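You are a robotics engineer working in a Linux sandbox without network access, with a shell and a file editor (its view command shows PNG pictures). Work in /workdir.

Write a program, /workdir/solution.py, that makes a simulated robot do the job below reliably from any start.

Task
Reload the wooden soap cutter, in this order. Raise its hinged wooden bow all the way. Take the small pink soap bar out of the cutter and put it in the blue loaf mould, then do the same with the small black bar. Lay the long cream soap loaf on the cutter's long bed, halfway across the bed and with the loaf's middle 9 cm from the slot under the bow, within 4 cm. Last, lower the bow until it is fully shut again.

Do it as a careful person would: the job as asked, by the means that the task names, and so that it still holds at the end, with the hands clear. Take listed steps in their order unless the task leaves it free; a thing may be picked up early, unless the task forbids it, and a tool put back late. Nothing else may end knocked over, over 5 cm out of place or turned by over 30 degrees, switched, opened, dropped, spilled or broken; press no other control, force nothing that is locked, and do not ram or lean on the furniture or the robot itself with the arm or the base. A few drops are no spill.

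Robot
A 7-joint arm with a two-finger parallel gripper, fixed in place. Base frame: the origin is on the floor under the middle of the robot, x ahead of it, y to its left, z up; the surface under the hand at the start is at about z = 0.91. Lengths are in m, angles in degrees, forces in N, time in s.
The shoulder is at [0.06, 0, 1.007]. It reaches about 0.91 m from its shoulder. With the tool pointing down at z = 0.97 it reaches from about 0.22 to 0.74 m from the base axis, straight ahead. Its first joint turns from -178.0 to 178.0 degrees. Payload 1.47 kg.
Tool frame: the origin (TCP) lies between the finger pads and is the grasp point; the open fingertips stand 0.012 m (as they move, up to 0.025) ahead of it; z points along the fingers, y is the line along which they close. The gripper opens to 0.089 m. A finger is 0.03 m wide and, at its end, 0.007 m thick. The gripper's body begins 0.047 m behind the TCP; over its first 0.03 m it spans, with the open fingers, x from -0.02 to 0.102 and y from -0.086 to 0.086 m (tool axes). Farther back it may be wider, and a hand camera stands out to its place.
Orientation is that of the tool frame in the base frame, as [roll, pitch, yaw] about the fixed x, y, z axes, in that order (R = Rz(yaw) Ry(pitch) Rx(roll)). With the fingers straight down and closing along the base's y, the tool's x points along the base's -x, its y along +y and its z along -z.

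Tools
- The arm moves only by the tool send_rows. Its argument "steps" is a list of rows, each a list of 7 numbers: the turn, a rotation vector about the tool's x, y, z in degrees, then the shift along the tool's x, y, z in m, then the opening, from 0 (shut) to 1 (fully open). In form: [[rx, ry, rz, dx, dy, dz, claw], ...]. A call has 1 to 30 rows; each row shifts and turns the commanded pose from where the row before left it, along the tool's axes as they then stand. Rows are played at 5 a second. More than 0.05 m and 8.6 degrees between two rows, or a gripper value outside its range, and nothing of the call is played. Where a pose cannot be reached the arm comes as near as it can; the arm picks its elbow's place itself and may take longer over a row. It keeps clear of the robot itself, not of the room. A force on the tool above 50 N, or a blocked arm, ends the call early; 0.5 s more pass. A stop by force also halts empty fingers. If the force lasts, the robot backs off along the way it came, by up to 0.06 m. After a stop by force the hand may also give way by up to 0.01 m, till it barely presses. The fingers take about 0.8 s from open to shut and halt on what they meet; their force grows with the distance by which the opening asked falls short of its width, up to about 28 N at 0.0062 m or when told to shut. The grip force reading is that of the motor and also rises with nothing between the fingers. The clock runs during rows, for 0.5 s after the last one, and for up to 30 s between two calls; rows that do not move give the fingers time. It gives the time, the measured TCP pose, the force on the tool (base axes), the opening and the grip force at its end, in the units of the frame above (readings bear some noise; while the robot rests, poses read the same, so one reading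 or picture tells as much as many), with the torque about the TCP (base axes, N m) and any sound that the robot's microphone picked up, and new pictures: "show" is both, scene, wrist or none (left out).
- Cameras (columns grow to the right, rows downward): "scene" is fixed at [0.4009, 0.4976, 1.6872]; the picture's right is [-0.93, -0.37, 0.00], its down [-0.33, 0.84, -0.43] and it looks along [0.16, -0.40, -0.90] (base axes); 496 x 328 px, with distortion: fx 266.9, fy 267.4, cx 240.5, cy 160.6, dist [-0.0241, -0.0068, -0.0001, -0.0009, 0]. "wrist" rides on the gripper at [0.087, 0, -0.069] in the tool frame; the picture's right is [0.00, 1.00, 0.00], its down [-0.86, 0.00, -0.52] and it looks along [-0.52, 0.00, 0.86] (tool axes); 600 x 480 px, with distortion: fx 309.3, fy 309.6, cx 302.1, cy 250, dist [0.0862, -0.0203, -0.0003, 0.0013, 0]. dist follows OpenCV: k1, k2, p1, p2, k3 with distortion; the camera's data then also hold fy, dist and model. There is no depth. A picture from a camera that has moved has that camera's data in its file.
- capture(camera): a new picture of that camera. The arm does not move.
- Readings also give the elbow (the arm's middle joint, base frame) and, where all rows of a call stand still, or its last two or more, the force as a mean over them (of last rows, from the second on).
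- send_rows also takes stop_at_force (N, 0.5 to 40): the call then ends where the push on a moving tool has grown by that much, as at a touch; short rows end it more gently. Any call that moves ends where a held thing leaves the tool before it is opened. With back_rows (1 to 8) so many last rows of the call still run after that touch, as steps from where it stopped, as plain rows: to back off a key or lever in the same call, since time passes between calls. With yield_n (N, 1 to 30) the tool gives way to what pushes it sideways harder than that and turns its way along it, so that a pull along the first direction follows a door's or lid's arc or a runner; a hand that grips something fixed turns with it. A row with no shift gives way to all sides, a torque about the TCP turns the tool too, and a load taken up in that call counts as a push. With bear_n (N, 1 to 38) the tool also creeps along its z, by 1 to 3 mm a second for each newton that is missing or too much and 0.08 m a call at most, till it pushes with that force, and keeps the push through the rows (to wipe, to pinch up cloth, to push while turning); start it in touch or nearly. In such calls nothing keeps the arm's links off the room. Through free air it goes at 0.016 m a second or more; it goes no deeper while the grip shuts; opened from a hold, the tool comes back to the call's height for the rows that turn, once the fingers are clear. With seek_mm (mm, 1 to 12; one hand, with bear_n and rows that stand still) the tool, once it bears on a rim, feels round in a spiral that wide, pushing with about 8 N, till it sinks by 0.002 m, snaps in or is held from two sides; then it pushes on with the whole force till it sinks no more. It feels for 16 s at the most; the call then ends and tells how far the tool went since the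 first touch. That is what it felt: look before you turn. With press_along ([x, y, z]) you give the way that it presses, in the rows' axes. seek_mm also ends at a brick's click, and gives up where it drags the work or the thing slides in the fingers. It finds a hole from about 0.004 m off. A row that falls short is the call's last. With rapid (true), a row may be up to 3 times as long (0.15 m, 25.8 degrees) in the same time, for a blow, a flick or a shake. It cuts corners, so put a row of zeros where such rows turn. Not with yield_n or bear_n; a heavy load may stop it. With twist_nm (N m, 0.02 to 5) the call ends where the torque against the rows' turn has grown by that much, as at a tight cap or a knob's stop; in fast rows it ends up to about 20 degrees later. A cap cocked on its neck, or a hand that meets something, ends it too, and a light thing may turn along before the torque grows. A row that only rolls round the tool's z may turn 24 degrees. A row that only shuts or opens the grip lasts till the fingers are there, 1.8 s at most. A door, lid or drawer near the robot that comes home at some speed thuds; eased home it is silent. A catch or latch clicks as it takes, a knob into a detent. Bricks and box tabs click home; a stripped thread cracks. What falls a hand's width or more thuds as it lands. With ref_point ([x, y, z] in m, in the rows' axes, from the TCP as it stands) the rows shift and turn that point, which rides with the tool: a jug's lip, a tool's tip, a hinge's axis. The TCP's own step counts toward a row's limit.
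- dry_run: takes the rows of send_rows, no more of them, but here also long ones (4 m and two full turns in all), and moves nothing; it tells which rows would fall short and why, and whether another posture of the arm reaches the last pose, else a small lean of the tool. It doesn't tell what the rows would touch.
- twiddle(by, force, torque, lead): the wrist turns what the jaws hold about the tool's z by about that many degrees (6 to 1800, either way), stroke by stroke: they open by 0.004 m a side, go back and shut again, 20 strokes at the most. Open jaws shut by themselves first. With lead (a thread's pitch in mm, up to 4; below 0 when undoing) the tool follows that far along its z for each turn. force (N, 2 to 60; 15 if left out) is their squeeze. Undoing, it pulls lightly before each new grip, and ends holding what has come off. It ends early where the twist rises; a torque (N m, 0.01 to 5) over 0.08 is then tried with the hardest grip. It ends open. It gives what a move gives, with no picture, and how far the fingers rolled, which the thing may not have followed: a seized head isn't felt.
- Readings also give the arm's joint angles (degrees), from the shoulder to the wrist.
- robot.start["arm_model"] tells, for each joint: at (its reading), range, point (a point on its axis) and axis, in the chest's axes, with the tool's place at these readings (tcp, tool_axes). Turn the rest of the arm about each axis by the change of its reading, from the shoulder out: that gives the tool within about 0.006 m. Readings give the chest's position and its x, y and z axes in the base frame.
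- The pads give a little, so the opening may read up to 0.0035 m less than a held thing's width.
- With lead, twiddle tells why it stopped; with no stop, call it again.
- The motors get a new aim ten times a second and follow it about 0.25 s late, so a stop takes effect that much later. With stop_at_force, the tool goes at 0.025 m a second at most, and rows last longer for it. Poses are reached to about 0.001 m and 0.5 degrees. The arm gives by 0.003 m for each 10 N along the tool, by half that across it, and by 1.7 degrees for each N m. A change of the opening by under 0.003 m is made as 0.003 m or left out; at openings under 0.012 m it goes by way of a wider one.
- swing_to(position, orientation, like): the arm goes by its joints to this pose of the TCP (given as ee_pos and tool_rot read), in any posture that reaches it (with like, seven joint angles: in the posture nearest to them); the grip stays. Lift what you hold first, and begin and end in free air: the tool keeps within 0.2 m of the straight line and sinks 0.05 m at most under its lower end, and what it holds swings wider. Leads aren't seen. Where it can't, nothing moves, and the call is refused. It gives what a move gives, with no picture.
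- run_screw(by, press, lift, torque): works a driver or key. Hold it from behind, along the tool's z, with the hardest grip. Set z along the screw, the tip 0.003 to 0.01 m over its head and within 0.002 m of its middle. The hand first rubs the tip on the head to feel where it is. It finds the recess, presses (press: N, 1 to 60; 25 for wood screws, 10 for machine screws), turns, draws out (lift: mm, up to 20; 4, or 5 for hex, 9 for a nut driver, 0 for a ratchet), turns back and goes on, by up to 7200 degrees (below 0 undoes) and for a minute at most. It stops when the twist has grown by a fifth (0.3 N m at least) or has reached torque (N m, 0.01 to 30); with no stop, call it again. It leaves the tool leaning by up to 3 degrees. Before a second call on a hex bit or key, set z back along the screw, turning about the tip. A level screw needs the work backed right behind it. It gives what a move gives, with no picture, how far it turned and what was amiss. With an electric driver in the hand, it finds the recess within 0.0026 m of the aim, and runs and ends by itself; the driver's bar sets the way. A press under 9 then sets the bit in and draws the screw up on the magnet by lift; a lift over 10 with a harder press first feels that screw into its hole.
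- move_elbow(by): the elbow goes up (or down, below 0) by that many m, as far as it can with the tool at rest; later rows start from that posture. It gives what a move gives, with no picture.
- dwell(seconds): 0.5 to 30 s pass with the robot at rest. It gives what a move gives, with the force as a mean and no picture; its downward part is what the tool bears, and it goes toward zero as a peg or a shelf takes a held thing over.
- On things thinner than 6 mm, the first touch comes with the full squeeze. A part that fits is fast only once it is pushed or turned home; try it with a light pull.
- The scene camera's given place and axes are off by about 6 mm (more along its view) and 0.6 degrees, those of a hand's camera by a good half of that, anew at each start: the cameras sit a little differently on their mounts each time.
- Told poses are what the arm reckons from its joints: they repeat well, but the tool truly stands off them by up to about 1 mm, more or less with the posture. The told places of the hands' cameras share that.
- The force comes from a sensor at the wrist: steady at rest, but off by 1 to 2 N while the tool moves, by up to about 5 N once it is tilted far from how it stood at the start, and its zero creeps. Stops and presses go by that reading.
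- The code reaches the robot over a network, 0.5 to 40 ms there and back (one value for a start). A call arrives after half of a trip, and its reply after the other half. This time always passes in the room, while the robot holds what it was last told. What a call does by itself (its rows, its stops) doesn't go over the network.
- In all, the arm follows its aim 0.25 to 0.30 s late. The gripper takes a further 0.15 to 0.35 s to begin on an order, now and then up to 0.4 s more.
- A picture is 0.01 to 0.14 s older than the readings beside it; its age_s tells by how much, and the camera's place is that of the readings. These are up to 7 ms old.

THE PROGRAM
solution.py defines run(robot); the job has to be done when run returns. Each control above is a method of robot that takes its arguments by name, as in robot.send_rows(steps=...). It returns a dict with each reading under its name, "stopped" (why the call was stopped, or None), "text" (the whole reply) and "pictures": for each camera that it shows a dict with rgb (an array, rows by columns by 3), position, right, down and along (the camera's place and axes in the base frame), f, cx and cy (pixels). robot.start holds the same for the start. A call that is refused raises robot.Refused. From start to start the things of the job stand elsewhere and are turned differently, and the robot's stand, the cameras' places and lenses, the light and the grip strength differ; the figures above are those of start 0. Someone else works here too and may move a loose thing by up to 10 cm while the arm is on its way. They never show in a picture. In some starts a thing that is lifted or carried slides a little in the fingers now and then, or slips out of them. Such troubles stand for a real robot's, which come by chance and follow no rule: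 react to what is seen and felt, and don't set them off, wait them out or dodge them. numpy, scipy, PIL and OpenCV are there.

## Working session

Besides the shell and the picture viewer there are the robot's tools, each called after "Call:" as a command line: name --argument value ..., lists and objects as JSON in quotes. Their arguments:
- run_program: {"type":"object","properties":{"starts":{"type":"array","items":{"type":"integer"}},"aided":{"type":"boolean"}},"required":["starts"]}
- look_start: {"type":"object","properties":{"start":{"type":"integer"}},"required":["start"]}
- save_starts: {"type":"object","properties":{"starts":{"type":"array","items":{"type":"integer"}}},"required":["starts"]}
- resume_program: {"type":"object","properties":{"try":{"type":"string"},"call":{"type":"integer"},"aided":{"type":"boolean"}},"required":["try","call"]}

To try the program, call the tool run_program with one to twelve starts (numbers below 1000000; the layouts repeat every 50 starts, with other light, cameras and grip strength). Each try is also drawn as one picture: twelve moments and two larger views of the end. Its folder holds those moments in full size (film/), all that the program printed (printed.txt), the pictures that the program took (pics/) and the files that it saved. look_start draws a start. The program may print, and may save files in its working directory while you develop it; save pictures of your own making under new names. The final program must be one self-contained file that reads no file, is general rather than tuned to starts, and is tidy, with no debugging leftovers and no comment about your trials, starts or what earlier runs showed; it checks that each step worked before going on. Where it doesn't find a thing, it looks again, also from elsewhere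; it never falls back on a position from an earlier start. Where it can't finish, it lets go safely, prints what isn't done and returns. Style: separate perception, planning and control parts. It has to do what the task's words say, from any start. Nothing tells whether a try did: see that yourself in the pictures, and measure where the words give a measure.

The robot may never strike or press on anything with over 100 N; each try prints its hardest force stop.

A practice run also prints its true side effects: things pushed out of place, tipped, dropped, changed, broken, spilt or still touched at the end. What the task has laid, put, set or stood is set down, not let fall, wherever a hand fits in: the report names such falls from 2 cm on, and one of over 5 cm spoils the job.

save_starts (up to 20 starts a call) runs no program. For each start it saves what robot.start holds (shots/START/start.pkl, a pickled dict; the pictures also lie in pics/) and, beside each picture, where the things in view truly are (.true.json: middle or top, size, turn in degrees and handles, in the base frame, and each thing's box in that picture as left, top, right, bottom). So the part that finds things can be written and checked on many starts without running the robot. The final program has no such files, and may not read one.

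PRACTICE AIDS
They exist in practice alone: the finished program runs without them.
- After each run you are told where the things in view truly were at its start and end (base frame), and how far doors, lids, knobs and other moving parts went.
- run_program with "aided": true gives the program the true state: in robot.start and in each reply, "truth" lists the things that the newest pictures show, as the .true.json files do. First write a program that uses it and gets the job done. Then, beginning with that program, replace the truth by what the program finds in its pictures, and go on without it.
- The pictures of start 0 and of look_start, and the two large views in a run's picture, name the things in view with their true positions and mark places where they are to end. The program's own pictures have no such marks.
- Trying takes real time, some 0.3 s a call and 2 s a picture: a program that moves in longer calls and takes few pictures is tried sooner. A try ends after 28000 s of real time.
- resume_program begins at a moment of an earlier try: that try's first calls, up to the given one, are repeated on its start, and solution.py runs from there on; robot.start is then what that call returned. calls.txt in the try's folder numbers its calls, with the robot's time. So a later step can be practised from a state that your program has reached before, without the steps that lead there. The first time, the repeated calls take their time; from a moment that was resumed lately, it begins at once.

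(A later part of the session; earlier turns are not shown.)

View /workdir/view/a.png

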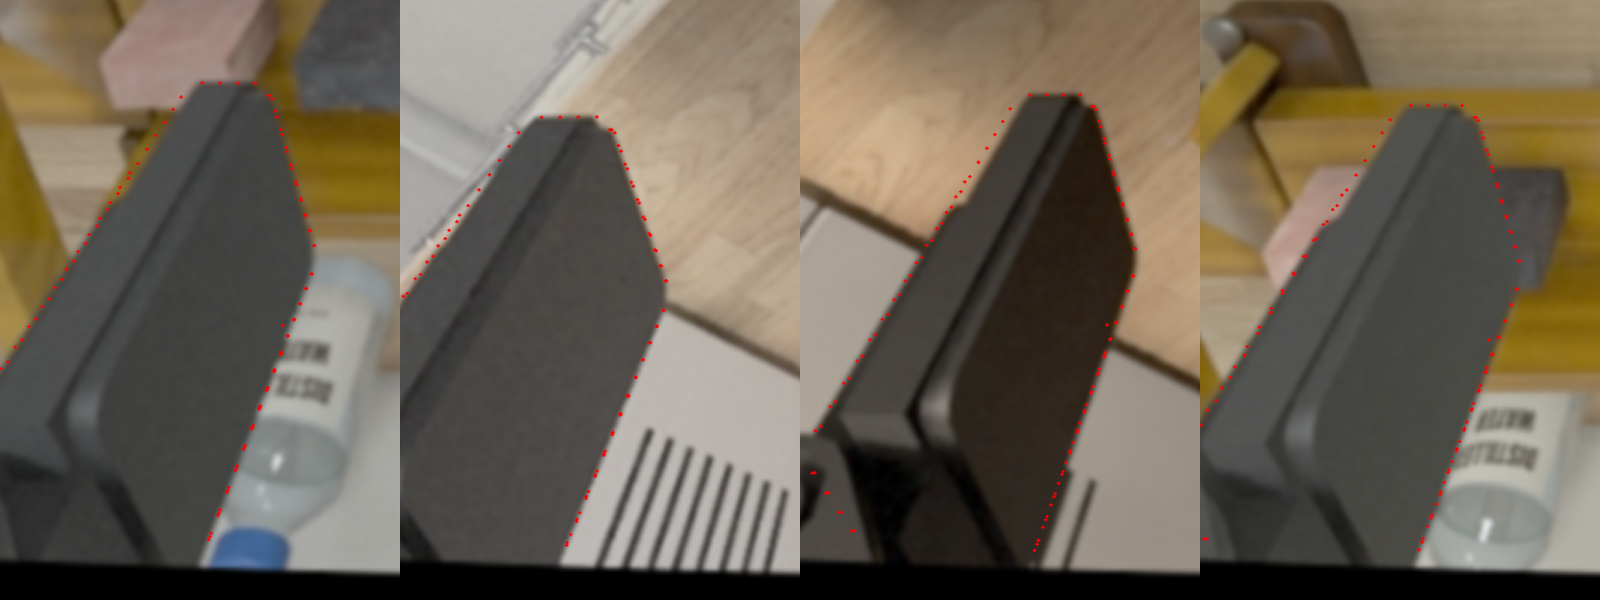

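```bash
cd /workdir && ls && wc -l src/* dev/*.py && cat src/10_base.py
```

```text
dev
pics
runs
shots
solution.py
src
start0
view
  314 src/10_base.py
  248 src/20_perception.py
  396 src/30_planning.py
   71 src/40_control.py
  230 src/50_job.py
    6 dev/build.py
   38 dev/col.py
   38 dev/common.py
   19 dev/data.py
   50 dev/explore1.py
   28 dev/explore2.py
   47 dev/explore3.py
   14 dev/fing.py
   20 dev/fing2.py
   29 dev/fing3.py
  115 dev/harness.py
   32 dev/kin.py
   15 dev/mosaic.py
   20 dev/plantest.py
   30 dev/stats.py
   28 dev/stats2.py
   29 dev/xlib.py
 1817 total
"""Reload the wooden soap cutter.

Raise the bow, put the pink and then the black bar in the mould, lay the loaf on
the bed, lower the bow.  The parts of this file: geometry, the shapes of the things,
perception, planning, control, and the job.  Poses are 4x4 matrices in the base
frame; lengths are in metres and angles in degrees.
"""
import itertools

import cv2
import numpy as np
from scipy.spatial.transform import Rotation

# ======================================================================= geometry

X, Y, Z = np.eye(3)
CORNER_SIGNS = np.array(list(itertools.product((-1.0, 1.0), repeat=3)))


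def pose_of(rotation, position):
    """Pose, or stack of poses, from rotation matrices and positions."""
    rotation, position = np.asarray(rotation, float), np.asarray(position, float)
    pose = np.zeros(np.broadcast_shapes(rotation.shape[:-2], position.shape[:-1]) + (4, 4))
    pose[..., :3, :3], pose[..., :3, 3], pose[..., 3, 3] = rotation, position, 1.0
    return pose


def shift(x=0.0, y=0.0, z=0.0):
    return pose_of(np.eye(3), np.stack(np.broadcast_arrays(x, y, z), axis=-1))


def turn(axis, degrees=1.0):
    """Pose that turns about `axis`, by `degrees` times the length of that axis."""
    vector = np.asarray(axis, float) * np.radians(degrees)[..., None]
    matrix = Rotation.from_rotvec(vector.reshape(-1, 3)).as_matrix()
    return pose_of(matrix.reshape(vector.shape + (3,)), np.zeros(3))


def inverse(pose):
    back = np.swapaxes(pose[..., :3, :3], -1, -2)
    return pose_of(back, -(back @ pose[..., :3, 3:])[..., 0])


def carry(pose, points):
    """Points given in the frame `pose`, in the frame that the pose is given in."""
    return np.asarray(points) @ np.swapaxes(pose[..., :3, :3], -1, -2) + pose[..., None, :3, 3]


def turn_vector(pose):
    return Rotation.from_matrix(pose[..., :3, :3]).as_rotvec(degrees=True)


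def difference(a, b):
    """Distance and angle between two poses."""
    step = inverse(a) @ b
    return np.linalg.norm(step[..., :3, 3], axis=-1), np.linalg.norm(turn_vector(step), axis=-1)


def wrap(degrees, period=360.0):
    return (degrees + period / 2) % period - period / 2


def excess(value, limit, scale):
    """How far a value lies above a limit, in units of `scale`."""
    return np.maximum(value - limit, 0.0) / scale


class Boxes:
    """A set of oriented boxes, each with the room that it likes to have around it."""

    def __init__(self, frames, half, margin=0.0):
        self.frames = np.asarray(frames, float).reshape(-1, 4, 4)
        self.half = np.asarray(half, float).reshape(-1, 3)
        self.margin = np.broadcast_to(margin, len(self.half))

    @classmethod
    def spanning(cls, *spans, margin=0.0):
        """Boxes from (x0, x1, y0, y1, z0, z1)."""
        ends = np.array(spans, float).reshape(-1, 3, 2)
        return cls(pose_of(np.eye(3), ends.mean(2)), np.ptp(ends, axis=2) / 2, margin)

    def __add__(self, other):
        return Boxes(np.r_[self.frames, other.frames], np.r_[self.half, other.half],
                     np.r_[self.margin, other.margin])

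    def at(self, pose):
        return Boxes(pose @ self.frames, self.half, self.margin)

    def grown(self, by):
        return Boxes(self.frames, self.half + by, self.margin)

    def corners(self):
        return carry(self.frames, CORNER_SIGNS * self.half[:, None])


NO_BOXES = Boxes(np.zeros((0, 4, 4)), np.zeros((0, 3)))


def box_gaps(frames_a, half_a, frames_b, half_b):
    """Gap between pairs of boxes along their best separating axis (< 0: they overlap)."""
    b = inverse(frames_a) @ frames_b
    edges = np.swapaxes(b[:, :3, :3], 1, 2)
    crossed = np.cross(np.eye(3)[None, :, None], edges[:, None]).reshape(-1, 9, 3)
    axes = np.concatenate([np.broadcast_to(np.eye(3), edges.shape), edges, crossed], axis=1)
    length = np.linalg.norm(axes, axis=2)
    gap = (np.abs(axes @ b[:, :3, 3:]) - np.abs(axes) @ half_a[..., None]
           - np.abs(axes @ b[:, :3, :3]) @ half_b[..., None])[..., 0]
    return np.where(length > 1e-3, gap / np.maximum(length, 1e-3), -np.inf).max(axis=1)


def extent(pose, half, direction):
    """How far a box reaches from its middle along a direction."""
    return np.abs(np.einsum("...ij,...i->...j", pose[..., :3, :3], direction)) @ half


# ========================================================= the shapes of the things

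COUNTER = 0.910
PINK, BLACK, LOAF, MOULD, CUTTER = "pink bar", "black bar", "loaf", "mould", "cutter"

# Soap: half sizes about the middle.
SOAP = {PINK: np.array([0.0125, 0.026, 0.029]),
        BLACK: np.array([0.0125, 0.026, 0.029]),
        LOAF: np.array([0.026, 0.079, 0.029])}

# Cutter: the origin is on the counter under the hinge, x points from the bed's free
# edge to its fence, y from the slot along the long bed.
BED_TOP = 0.046
BED_SPAN = (-0.145, -0.030, 0.0, 0.266)
BED_MIDDLE = -0.090
LOAF_FROM_SLOT = 0.093
HINGE = shift(z=0.040)
BOW_SHUT, BOW_OPEN = 0.0, 68.0
CUTTER_WOOD = Boxes.spanning(BED_SPAN + (0.030, BED_TOP),
                             (-0.030, -0.015, 0.001, 0.267, 0.030, 0.114),
                             (-0.146, -0.019, -0.129, -0.003, 0.030, BED_TOP), margin=0.004)
CUTTER_FITTINGS = Boxes.spanning((-0.196, 0.016, -0.023, 0.044, 0.0, 0.022),
                                 (-0.170, -0.010, 0.180, 0.250, 0.0, 0.022),
                                 (-0.096, -0.066, -0.105, -0.075, BED_TOP, 0.070), margin=0.004)

# Bow, about its hinge: top bar, rear post, front post; the wire runs between the posts.
BOW_SKEW = 2.0
BOW_WIDTH = 0.018
BOW_WOOD = Boxes([shift(-0.096, -0.005, 0.1025) @ turn(Z, BOW_SKEW) @ turn(Y, -4.0),
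                  shift(0.0, -0.002, 0.066),
                  shift(-0.164, -0.005, 0.041) @ turn(Y, 4.0) @ turn(Z, -40.0)],
                 [(0.090, BOW_WIDTH / 2, 0.0165), (0.011, 0.009, 0.076), (0.012, 0.008, 0.057)],
                 margin=0.006)
BOW_WIRE = Boxes.spanning((-0.165, 0.0, -0.003, 0.0, -0.012, 0.002), margin=0.004)

# Mould: the origin is on the counter under its middle, y runs along it.
MOULD_RIM, MOULD_FLOOR = 0.070, 0.005
MOULD_INSIDE, MOULD_FOOT = np.array([0.026, 0.080]), np.array([0.034, 0.086])
MOULD_BLOCK = Boxes.spanning((-0.036, 0.036, -0.090, 0.090, 0.0, MOULD_RIM))
MOULD_WALLS = Boxes.spanning((-0.036, -0.026, -0.090, 0.090, 0.0, MOULD_RIM),
                             (0.026, 0.036, -0.090, 0.090, 0.0, MOULD_RIM),
                             (-0.036, 0.036, -0.090, -0.080, 0.0, MOULD_RIM),
                             (-0.036, 0.036, 0.080, 0.090, 0.0, MOULD_RIM), margin=0.003)

# Room, about the foot of the wall behind the hinge (x points into the wall): the wall,
# its cupboard, and the strip where bottles stand, which is low where the bow swings.
ALONG_WALL = Boxes.spanning((0.0, 0.1, -2.0, 2.0, 0.0, 1.0),
                            (-0.235, 0.1, -2.0, 2.0, 0.51, 1.0),
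                            (-0.132, 0.1, -2.0, -0.11, 0.0, 0.30),
                            (-0.132, 0.1, -0.11, 0.11, 0.0, 0.175),
                            (-0.132, 0.1, 0.11, 2.0, 0.0, 0.30), margin=0.008)
COUNTER_DEPTH = 0.60
COUNTER_TOP = Boxes.spanning((-2.0, 2.0, -2.0, 2.0, COUNTER - 0.1, COUNTER), margin=0.002)

# Robot.  The hand is given in the tool frame.
SHOULDER = np.array([0.06, 0.0, 1.007])
PEDESTAL = Boxes.spanning((-0.02, 0.14, -0.08, 0.08, 0.6, 1.09), margin=0.02)
FLANGE_TO_TCP, WRIST_OFFSET, ARM_LENGTH = 0.247, 0.076, 0.642
FULL_OPENING = 0.089
FINGERS_DOWN = pose_of(np.diag([1.0, -1.0, -1.0]), np.zeros(3))
WRIST_CAMERA = pose_of(np.array([(0, 1, 0), (-0.8553, 0, -0.5181), (-0.5181, 0, 0.8553)]).T,
                       (0.087, 0.0, -0.069))
HAND_BODY = Boxes.spanning((-0.028, 0.028, -0.051, 0.051, -0.090, -0.048),
                           (-0.037, 0.037, -0.051, 0.051, -0.175, -0.090),
                           (-0.061, -0.030, -0.017, 0.017, -0.127, -0.086),
                           (0.068, 0.110, -0.022, 0.022, -0.105, -0.062),
                           (0.030, 0.090, -0.010, 0.010, -0.135, -0.090),
                           (-0.042, 0.042, -0.042, 0.042, -0.305, -0.175), margin=0.008)


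def fingertip(opening):
    """How far the fingertips stand ahead of the TCP."""
    return float(np.interp(opening, (0.025, 0.055, 0.072, 0.089), (0.0245, 0.021, 0.0175, 0.012)))


def fingers(opening):
    """Pads, the ribs on their backs, knuckles and links."""
    tip, inner = fingertip(opening), opening / 2
    outer = float(np.interp(opening, (0.0, 0.025, 0.055, 0.089), (0.052, 0.063, 0.077, 0.087)))
    parts = ((0.015, inner, inner + 0.007, tip - 0.045, tip, 0.002),
             (0.011, inner, inner + 0.013, tip - 0.045, tip - 0.010, 0.002),
             (0.015, inner, inner + 0.024, tip - 0.060, tip - 0.043, 0.004),
             (0.015, inner, outer, -0.090, tip - 0.058, 0.004))
    return sum((Boxes.spanning((-x, x, side * y0, side * y1, z0, z1), margin=margin)
                for x, y0, y1, z0, z1, margin in parts for side in (-1, 1)), NO_BOXES)


def hand(opening):
    return fingers(opening) + HAND_BODY


def soap_box(name):
    return Boxes(np.eye(4), SOAP[name], margin=0.002)


def bow_frame(cutter, angle):
    return cutter @ HINGE @ turn(Y, angle)


def holder_of(name):
    return CUTTER if name == LOAF else MOULD


def laid_flat(pose):
    """The pose, turned by the least that stands one of its axes upright."""
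    axis = pose[:3, np.abs(pose[2, :3]).argmax()]
    axis = axis * np.sign(axis[2])
    about = np.cross(axis, Z) / max(np.hypot(*axis[:2]), 1e-9)
    return pose_of((turn(about, np.degrees(np.arccos(min(axis[2], 1.0)))) @ pose)[:3, :3], pose[:3, 3])


class Load:
    """A piece of soap in the fingers: the axis it is gripped across, and its pose in the tool frame."""

    def __init__(self, name, axis, held):
        self.name, self.axis, self.held = name, axis, held
        self.width = 2 * SOAP[name][axis]


class World:
    """What is known of the room: the last seen pose of each thing, and the bow's angle."""

    def __init__(self, scene_camera):
        self.poses = {}
        self.bow = BOW_SHUT
        self.wall = None
        self.load = None
        self.fixtures = COUNTER_TOP + PEDESTAL + Boxes(scene_camera, (0.05, 0.05, 0.04), 0.01)

    def move(self, name, pose):
        """Note a new pose; soap that lies in or on the thing goes with it."""
        if name in self.poses:
            for rider in SOAP.keys() & self.poses.keys():
                if self.support(self.poses[rider][:3, 3])[0] == name:
                    self.poses[rider] = pose @ inverse(self.poses[name]) @ self.poses[rider]
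        self.poses[name] = pose

    def take(self, name, axis, tool):
        self.load = Load(name, axis, inverse(tool) @ self.poses.pop(name))

    def let_go(self, tool):
        load, self.load = self.load, None
        self.poses[load.name] = self.resting(load.name, tool @ load.held)

    def resting(self, name, pose):
        """Where soap at this pose comes to lie."""
        pose = laid_flat(pose)
        pose[2, 3] = self.support(pose[:3, 3])[1] + extent(pose, SOAP[name], Z)
        return pose

    def bow_frame(self):
        return bow_frame(self.poses[CUTTER], self.bow)

    def boxes(self, name):
        pose = self.poses[name]
        if name == CUTTER:
            return (CUTTER_WOOD + CUTTER_FITTINGS).at(pose) + (BOW_WOOD + BOW_WIRE).at(self.bow_frame())
        return (MOULD_WALLS if name == MOULD else soap_box(name)).at(pose)

    def things(self, without=()):
        return sum((self.boxes(name) for name in self.poses if name not in without), NO_BOXES)

    def room(self):
        if self.wall is None:
            return self.fixtures
        hinge = (inverse(self.wall) @ self.poses.get(CUTTER, self.wall))[1, 3]
        return self.fixtures + ALONG_WALL.at(self.wall @ shift(y=hinge))

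    def obstacles(self, without=()):
        return self.room() + self.things(without)

    def hand(self, opening):
        """The hand with its load, in the tool frame."""
        return hand(opening) + (soap_box(self.load.name).at(self.load.held) if self.load else NO_BOXES)

    def local(self, name, point):
        return carry(inverse(self.poses[name]), [point])[0]

    def support(self, point):
        """The thing under a point, if any, and the height of its surface."""
        if CUTTER in self.poses:
            x, y, _ = self.local(CUTTER, point)
            if BED_SPAN[0] < x < BED_SPAN[1] and -0.13 < y < BED_SPAN[3]:
                return CUTTER, COUNTER + BED_TOP
        if MOULD in self.poses and np.all(np.abs(self.local(MOULD, point)[:2]) < MOULD_INSIDE):
            return MOULD, COUNTER + MOULD_FLOOR
        return None, COUNTER

    def in_place(self, name):
        if name not in self.poses:
            return False
        soap = inverse(self.poses[holder_of(name)]) @ self.poses[name]
        x, y, z = soap[:3, 3]
        if name != LOAF:
            return self.support(self.poses[name][:3, 3])[0] == MOULD and z < MOULD_RIM - 0.015
        return (abs(x - BED_MIDDLE) < 0.012 and abs(y - LOAF_FROM_SLOT) < 0.025
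                and y - extent(soap, SOAP[LOAF], Y) > 0.003
                and abs(z - extent(soap, SOAP[LOAF], Z) - BED_TOP) < 0.008
                and abs(soap[1, 1]) > np.cos(np.radians(8.0)))
```

```bash
cd /workdir && cat src/20_perception.py
```

```text
# ===================================================================== perception
# A thing is found by its colour, then its model is fitted to the edges in the picture.

FACES = np.array([np.flatnonzero(CORNER_SIGNS[:, axis] == sign) for axis in range(3) for sign in (-1, 1)])
EDGES = np.array([(*np.intersect1d(FACES[a], FACES[b]), a, b)
                  for a, b in itertools.combinations(range(6), 2) if a // 2 != b // 2])

# How freely a fit may shift (m) and turn (degrees) a thing, and turn the bow.
RESTING = np.array([0.03, 0.03, 0.0008, 0.4, 0.4, 15.0, 10.0])
LEANING = np.array([0.03, 0.03, 0.02, 20.0, 20.0, 20.0, 10.0])
GRIPPED = np.array([0.008, 0.0007, 0.008, 0.5, 10.0, 0.5, 10.0])

# The map of the counter, as seen from above.
MAP_CELL, MAP_CORNER, MAP_SIZE = 0.005, np.array([-0.40, -0.50]), (290, 330)
MAP_POINTS = MAP_CORNER + MAP_CELL * np.dstack(np.meshgrid(*map(np.arange, MAP_SIZE)))

WOOD, FINGERS = "wood", "fingers"


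def between(value, low, high, soft):
    return np.clip(np.minimum(value - low, high - value) / soft + 0.5, 0.0, 1.0)


def colour_evidence(name, tint):
    """How much each pixel looks like a thing, from its tint relative to the counter's."""
    red, yellow, light = np.moveaxis(tint, -1, 0)
    green = yellow - 1.4 * red
    if name == WOOD:
        return between(red, -0.07, 0.08, 0.03) * between(yellow, -0.10, 0.11, 0.03) * between(green, -0.07, 0.06, 0.03)
    if name == CUTTER:
        return between(yellow, 0.15, 9.0, 0.10) * between(red, -0.01, 0.40, 0.04)
    if name == MOULD:
        return between(red, -9.0, -0.33, 0.10) * between(yellow, -0.75, -0.10, 0.10)
    if name == PINK:
        return between(green, -0.55, -0.12, 0.08) * between(red, -0.20, 0.30, 0.06) * between(yellow, -0.40, 0.05, 0.06)
    if name == LOAF:
        return (between(green, 0.05, 0.22, 0.04) * between(red, -0.22, 0.01, 0.04)
                * between(yellow, -0.19, 0.15, 0.04) * between(light, -1.2, 9.0, 0.4))
    if name == FINGERS:
        return between(light, -9.0, -0.6, 0.4) * between(yellow, -0.60, 0.20, 0.15)
    grey = between(yellow, -0.50, -0.17, 0.08) * between(light, -9.0, -0.15, 0.2)
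    dark = between(yellow, -0.50, 0.30, 0.15) * between(light, -9.0, -1.35, 0.3)
    return np.maximum(grey, dark) * between(red, -0.38, 0.15, 0.08)


def ray_depths(eye, rays, frames, half):
    """Distance along each ray to the nearest of some boxes; frames may be stacked hypotheses."""
    origin = ((eye - frames[..., None, :3, 3]) @ frames[..., :3, :3]).astype(np.float32)
    along = rays.astype(np.float32) @ frames[..., :3, :3].astype(np.float32)
    inverse_along = 1.0 / (along + np.float32(1e-9))
    middle, reach = -origin * inverse_along, half[:, None].astype(np.float32) * np.abs(inverse_along)
    near, far = middle - reach, middle + reach
    near = np.maximum(np.maximum(near[..., 0], near[..., 1]), near[..., 2])
    far = np.minimum(np.minimum(far[..., 0], far[..., 1]), far[..., 2])
    return np.where((near < far) & (near > 0), near, np.inf).min(axis=-2, initial=np.inf)


class View:
    """A picture without distortion, as tints (red over green, green over blue, lightness)."""

    def __init__(self, picture):
        self.pose = pose_of(np.array([picture[axis] for axis in ("right", "down", "along")]).T,
                            picture["position"])
        self.focal = np.array([picture["f"], picture.get("fy", picture["f"])])
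        self.centre = np.array([picture["cx"], picture["cy"]])
        lens = (np.r_[np.c_[np.diag(self.focal), self.centre], [Z]],
                np.array(picture.get("dist", np.zeros(5)), float))
        rgb = np.asarray(picture["rgb"], np.float32)
        cover = cv2.undistort(np.ones(rgb.shape[:2], np.float32), *lens)
        self.valid = cv2.erode(cover, np.ones((9, 9)), borderValue=0.0)
        red, green, blue = np.moveaxis(np.log(cv2.GaussianBlur(cv2.undistort(rgb, *lens), (0, 0), 0.7) + 6), -1, 0)
        self.tint = np.dstack([red - green, green - blue, (red + green + blue) / 3])
        self.counter_tint = None
        self._evidence = {}

    @property
    def eye(self):
        return self.pose[:3, 3]

    def evidence(self, name):
        if name not in self._evidence:
            tint = cv2.GaussianBlur(self.tint, (0, 0), 0.9) - self.counter_tint
            self._evidence[name] = colour_evidence(name, tint).astype(np.float32)
        return self._evidence[name]

    def project(self, points):
        """Pixels of points; those behind the camera land far outside the picture."""
        local = (points - self.eye) @ self.pose[:3, :3]
        pixels = self.centre + self.focal * local[..., :2] / np.maximum(local[..., 2:], 0.01)
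        return np.where(local[..., 2:] > 0.01, pixels, -1e4)

    def rays(self, pixels):
        rays = np.c_[(pixels - self.centre) / self.focal, np.ones(len(pixels))] @ self.pose[:3, :3].T
        return rays / np.linalg.norm(rays, axis=1, keepdims=True)

    @staticmethod
    def sample(image, pixels):
        """Values of an image at a (rows, columns, 2) array of pixels."""
        return cv2.remap(image, pixels.astype(np.float32), None, cv2.INTER_LINEAR)

    def from_above(self, image, height):
        """The image laid out on the map, taking all in it to be at one height."""
        points = np.dstack([MAP_POINTS, np.full(MAP_POINTS.shape[:2], height)])
        return self.sample(image, self.project(points))

    def wood_tint(self):
        """Commonest tint near that of the counter's wood, and how many map cells have it."""
        tints = self.from_above(self.tint, COUNTER)[self.from_above(self.valid, COUNTER) > 0.9]
        tint = np.array([0.20, 0.29, 4.6])
        for spread in (0.06, 0.05, 0.04, 0.03, 0.03, 0.03):
            weights = np.exp(-0.5 * (((tints - tint) / (spread, spread, 0.8)) ** 2).sum(axis=1))
            tint = (weights @ tints + 1e-3 * tint) / (weights.sum() + 1e-3)
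        return tint, weights.sum()


class Model:
    """The look of a thing: convex parts with eight corners each, and which of them are the bow's."""

    def __init__(self, name, boxes, on_bow=False):
        self.name, self.boxes = name, boxes
        self.on_bow = np.broadcast_to(on_bow, len(boxes.half))
        self.own_corners = CORNER_SIGNS * boxes.half[:, None]
        if name == MOULD:
            self.own_corners[:, ::2, :2] *= MOULD_FOOT / boxes.half[:, :2]

    def frames(self, pose, bow=0.0):
        """Frames of the parts, for one pose or a stack of them."""
        carriers = np.where(self.on_bow[:, None, None], bow_frame(pose, bow)[..., None, :, :],
                            pose[..., None, :, :])
        return carriers @ self.boxes.frames

    def corners(self, pose, bow=0.0):
        return carry(self.frames(pose, bow), self.own_corners)


MODELS = {name: Model(name, soap_box(name)) for name in SOAP}
MODELS[MOULD] = Model(MOULD, MOULD_BLOCK)
MODELS[CUTTER] = Model(CUTTER, CUTTER_WOOD + BOW_WOOD, np.arange(6) >= 3)


class Outline:
    """Points on those edges of a model that show in a view, with their outward normals."""

    def __init__(self, view, model, pose, bow, occluders):
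        corners = model.corners(pose, bow)
        faces, middles = corners[:, FACES], corners.mean(axis=1)
        normals = np.cross(faces[:, :, 3] - faces[:, :, 0], faces[:, :, 2] - faces[:, :, 1])
        facing = (np.einsum("pfi,pfi->pf", normals, view.eye - faces.mean(axis=2))
                  * np.einsum("pfi,pfi->pf", normals, faces.mean(axis=2) - middles[:, None]) > 0)
        shown = facing[:, EDGES[:, 2:]].sum(axis=2)
        part, edge = np.nonzero((shown == 1) | (shown == 2) & (model.name in SOAP))
        first, last = (corners[part, EDGES[edge, end]] - view.eye for end in (0, 1))
        plane = np.cross(first, last)
        plane *= -np.sign(np.einsum("ei,ei->e", plane, middles[part] - view.eye))[:, None]
        angle = np.arctan2(np.linalg.norm(plane, axis=1), np.einsum("ei,ei->e", first, last))
        counts = np.clip(angle * view.focal[0] / 5, 2, 50).astype(int)
        which = np.repeat(np.arange(len(part)), counts)
        share = np.concatenate([np.linspace(0.5 / n + 0.03, 0.97 - 0.5 / n, n) for n in counts])
        weights = np.zeros((len(which), corners.shape[0] * 8))
        for end, weight in enumerate((1 - share, share)):
            weights[np.arange(len(which)), (8 * part + EDGES[edge, end])[which]] = weight
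        normal = (plane @ view.pose[:3, :2])[which]
        normal /= np.linalg.norm(normal, axis=1, keepdims=True) + 1e-12
        points = weights @ corners.reshape(-1, 3)
        pixels, distance = view.project(points), np.linalg.norm(points - view.eye, axis=1)
        outer = (shown[part, edge] == 1)[which]

        beside = view.rays(pixels + 4 * normal)
        bare = ~outer | np.isinf(ray_depths(view.eye, beside, model.frames(pose, bow), model.boxes.half))
        bare |= len(corners) == 1
        keep = bare & (view.sample(view.valid, pixels[None])[0] > 0.9)
        for rays in (beside, view.rays(pixels - 4 * normal)):
            keep &= ray_depths(view.eye, rays, occluders.frames, occluders.half) > distance - 0.002
        self.share = (keep & outer).sum() / max((bare & outer).sum(), 1)
        self.weights, self.pixels, self.normal, self.outer = (
            values[keep] for values in (weights, pixels, normal, outer))

    def match(self, view, evidence, radius):
        """How far outside each point the best edge lies, in pixels, and how good it is."""
        steps = np.arange(-radius - 5, radius + 6)
        across = self.pixels[:, None] + steps[:, None] * self.normal[:, None]
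        along = self.normal[:, None, ::-1] * (1.5, -1.5)
        tint = sum(view.sample(view.tint, across + side * along) for side in (-1, 0, 1)) / 3
        likeness = view.sample(evidence, across)
        valid = view.sample(view.valid, across) > 0.9

        def window(values, start, stop):
            return sum(values[:, 4 + offset:values.shape[1] - 4 + offset] for offset in range(start, stop)) / (stop - start)

        contrast = np.linalg.norm((window(tint, -2, 0) - window(tint, 1, 3)) * (2.0, 1.5, 1.0), axis=2)
        inside, outside = window(likeness, -4, -1), window(likeness, 2, 5)
        fitting = np.where(self.outer[:, None], (0.3 + 0.7 * inside) * (1 - 0.8 * outside),
                           0.6 * np.maximum(inside, outside))
        before, here, after = contrast[:, :-2], contrast[:, 1:-1], contrast[:, 2:]
        goodness = ((np.minimum(contrast / 0.25, 1.0) * fitting)[:, 1:-1]
                    * ((here >= before) & (here > after)) * valid[:, 5:-5])
        offsets = steps[5:-5] + 0.5 * (after - before) / np.maximum(2 * here - before - after, 1e-6)
        best = (goodness * np.exp(-0.5 * (steps[5:-5] / (radius + 1)) ** 2)).argmax(axis=1)
        rows = np.arange(len(best))
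        return np.where(goodness[rows, best] > 0, offsets[rows, best], 0.0), goodness[rows, best]


class Fit:
    """A model's pose, fitted from a guess to the edges in a view, and how well they agree."""

    def __init__(self, view, model, guess, bow, occluders, freedom, axes=np.eye(4), radii=(14, 9, 5, 3, 3)):
        pivot = pose_of(axes[:3, :3], guess[:3, 3])

        def placed(change):
            return (pivot @ shift(*change.T[:3]) @ turn(change[..., 3:6]) @ inverse(pivot) @ guess,
                    bow + change[..., 6])

        evidence, change = view.evidence(model.name), np.zeros(7)
        self.quality, self.share, self.doubt = 0.0, 0.0, np.inf
        self.pose, self.bow = guess, bow
        for radius in radii:
            outline = Outline(view, model, self.pose, self.bow, occluders)
            if outline.outer.sum() < 6:
                return
            offsets, goodness = outline.match(view, evidence, radius)
            corners = model.corners(*placed(change + 0.01 * np.diag(freedom))).reshape(7, -1, 3)
            slopes = ((view.project(outline.weights @ corners) - outline.pixels) * outline.normal).sum(axis=2).T / 0.01
            step = np.zeros(7)
            for scale in np.geomspace(radius, max(radius / 5, 0.8), 5):
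                weights = goodness / (1 + ((offsets - slopes @ step) / scale) ** 2) ** 2 / 2.5 ** 2
                certainty = slopes.T * weights @ slopes + np.eye(7)
                step = np.linalg.solve(certainty, slopes.T * weights @ offsets - change / freedom)
            change = change + step * freedom
            self.pose, self.bow = placed(change)
        agreeing = np.minimum(goodness / 0.5, 1.0) * between(np.abs(offsets - slopes @ step), -9.0, 1.8, 1.5)
        self.support = agreeing[outline.outer].sum() / (outline.outer.sum() + 3)
        self.fill = colour_fill(view, model, self.pose, self.bow, occluders)
        self.quality = (2 * self.support + self.fill) / 3
        self.share = outline.share
        self.doubt = np.linalg.norm((np.sqrt(np.diag(np.linalg.inv(certainty))) * freedom)[:3])


def colour_fill(view, model, pose, bow, occluders):
    """How much of what shows of a model has the thing's colour."""
    spots = np.array(list(itertools.product((-0.7, -0.25, 0.25, 0.7), repeat=3)))
    frames = model.frames(pose, bow)
    pixels = view.project(carry(frames, spots * model.boxes.half[:, None]).reshape(-1, 3))
    rays = view.rays(pixels)
    shown = ((view.sample(view.valid, pixels[None])[0] > 0.9)
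             & (ray_depths(view.eye, rays, frames, model.boxes.half)
                < ray_depths(view.eye, rays, occluders.frames, occluders.half)))
    return view.sample(view.evidence(model.name), pixels[None])[0][shown].sum() / (shown.sum() + 1)
```

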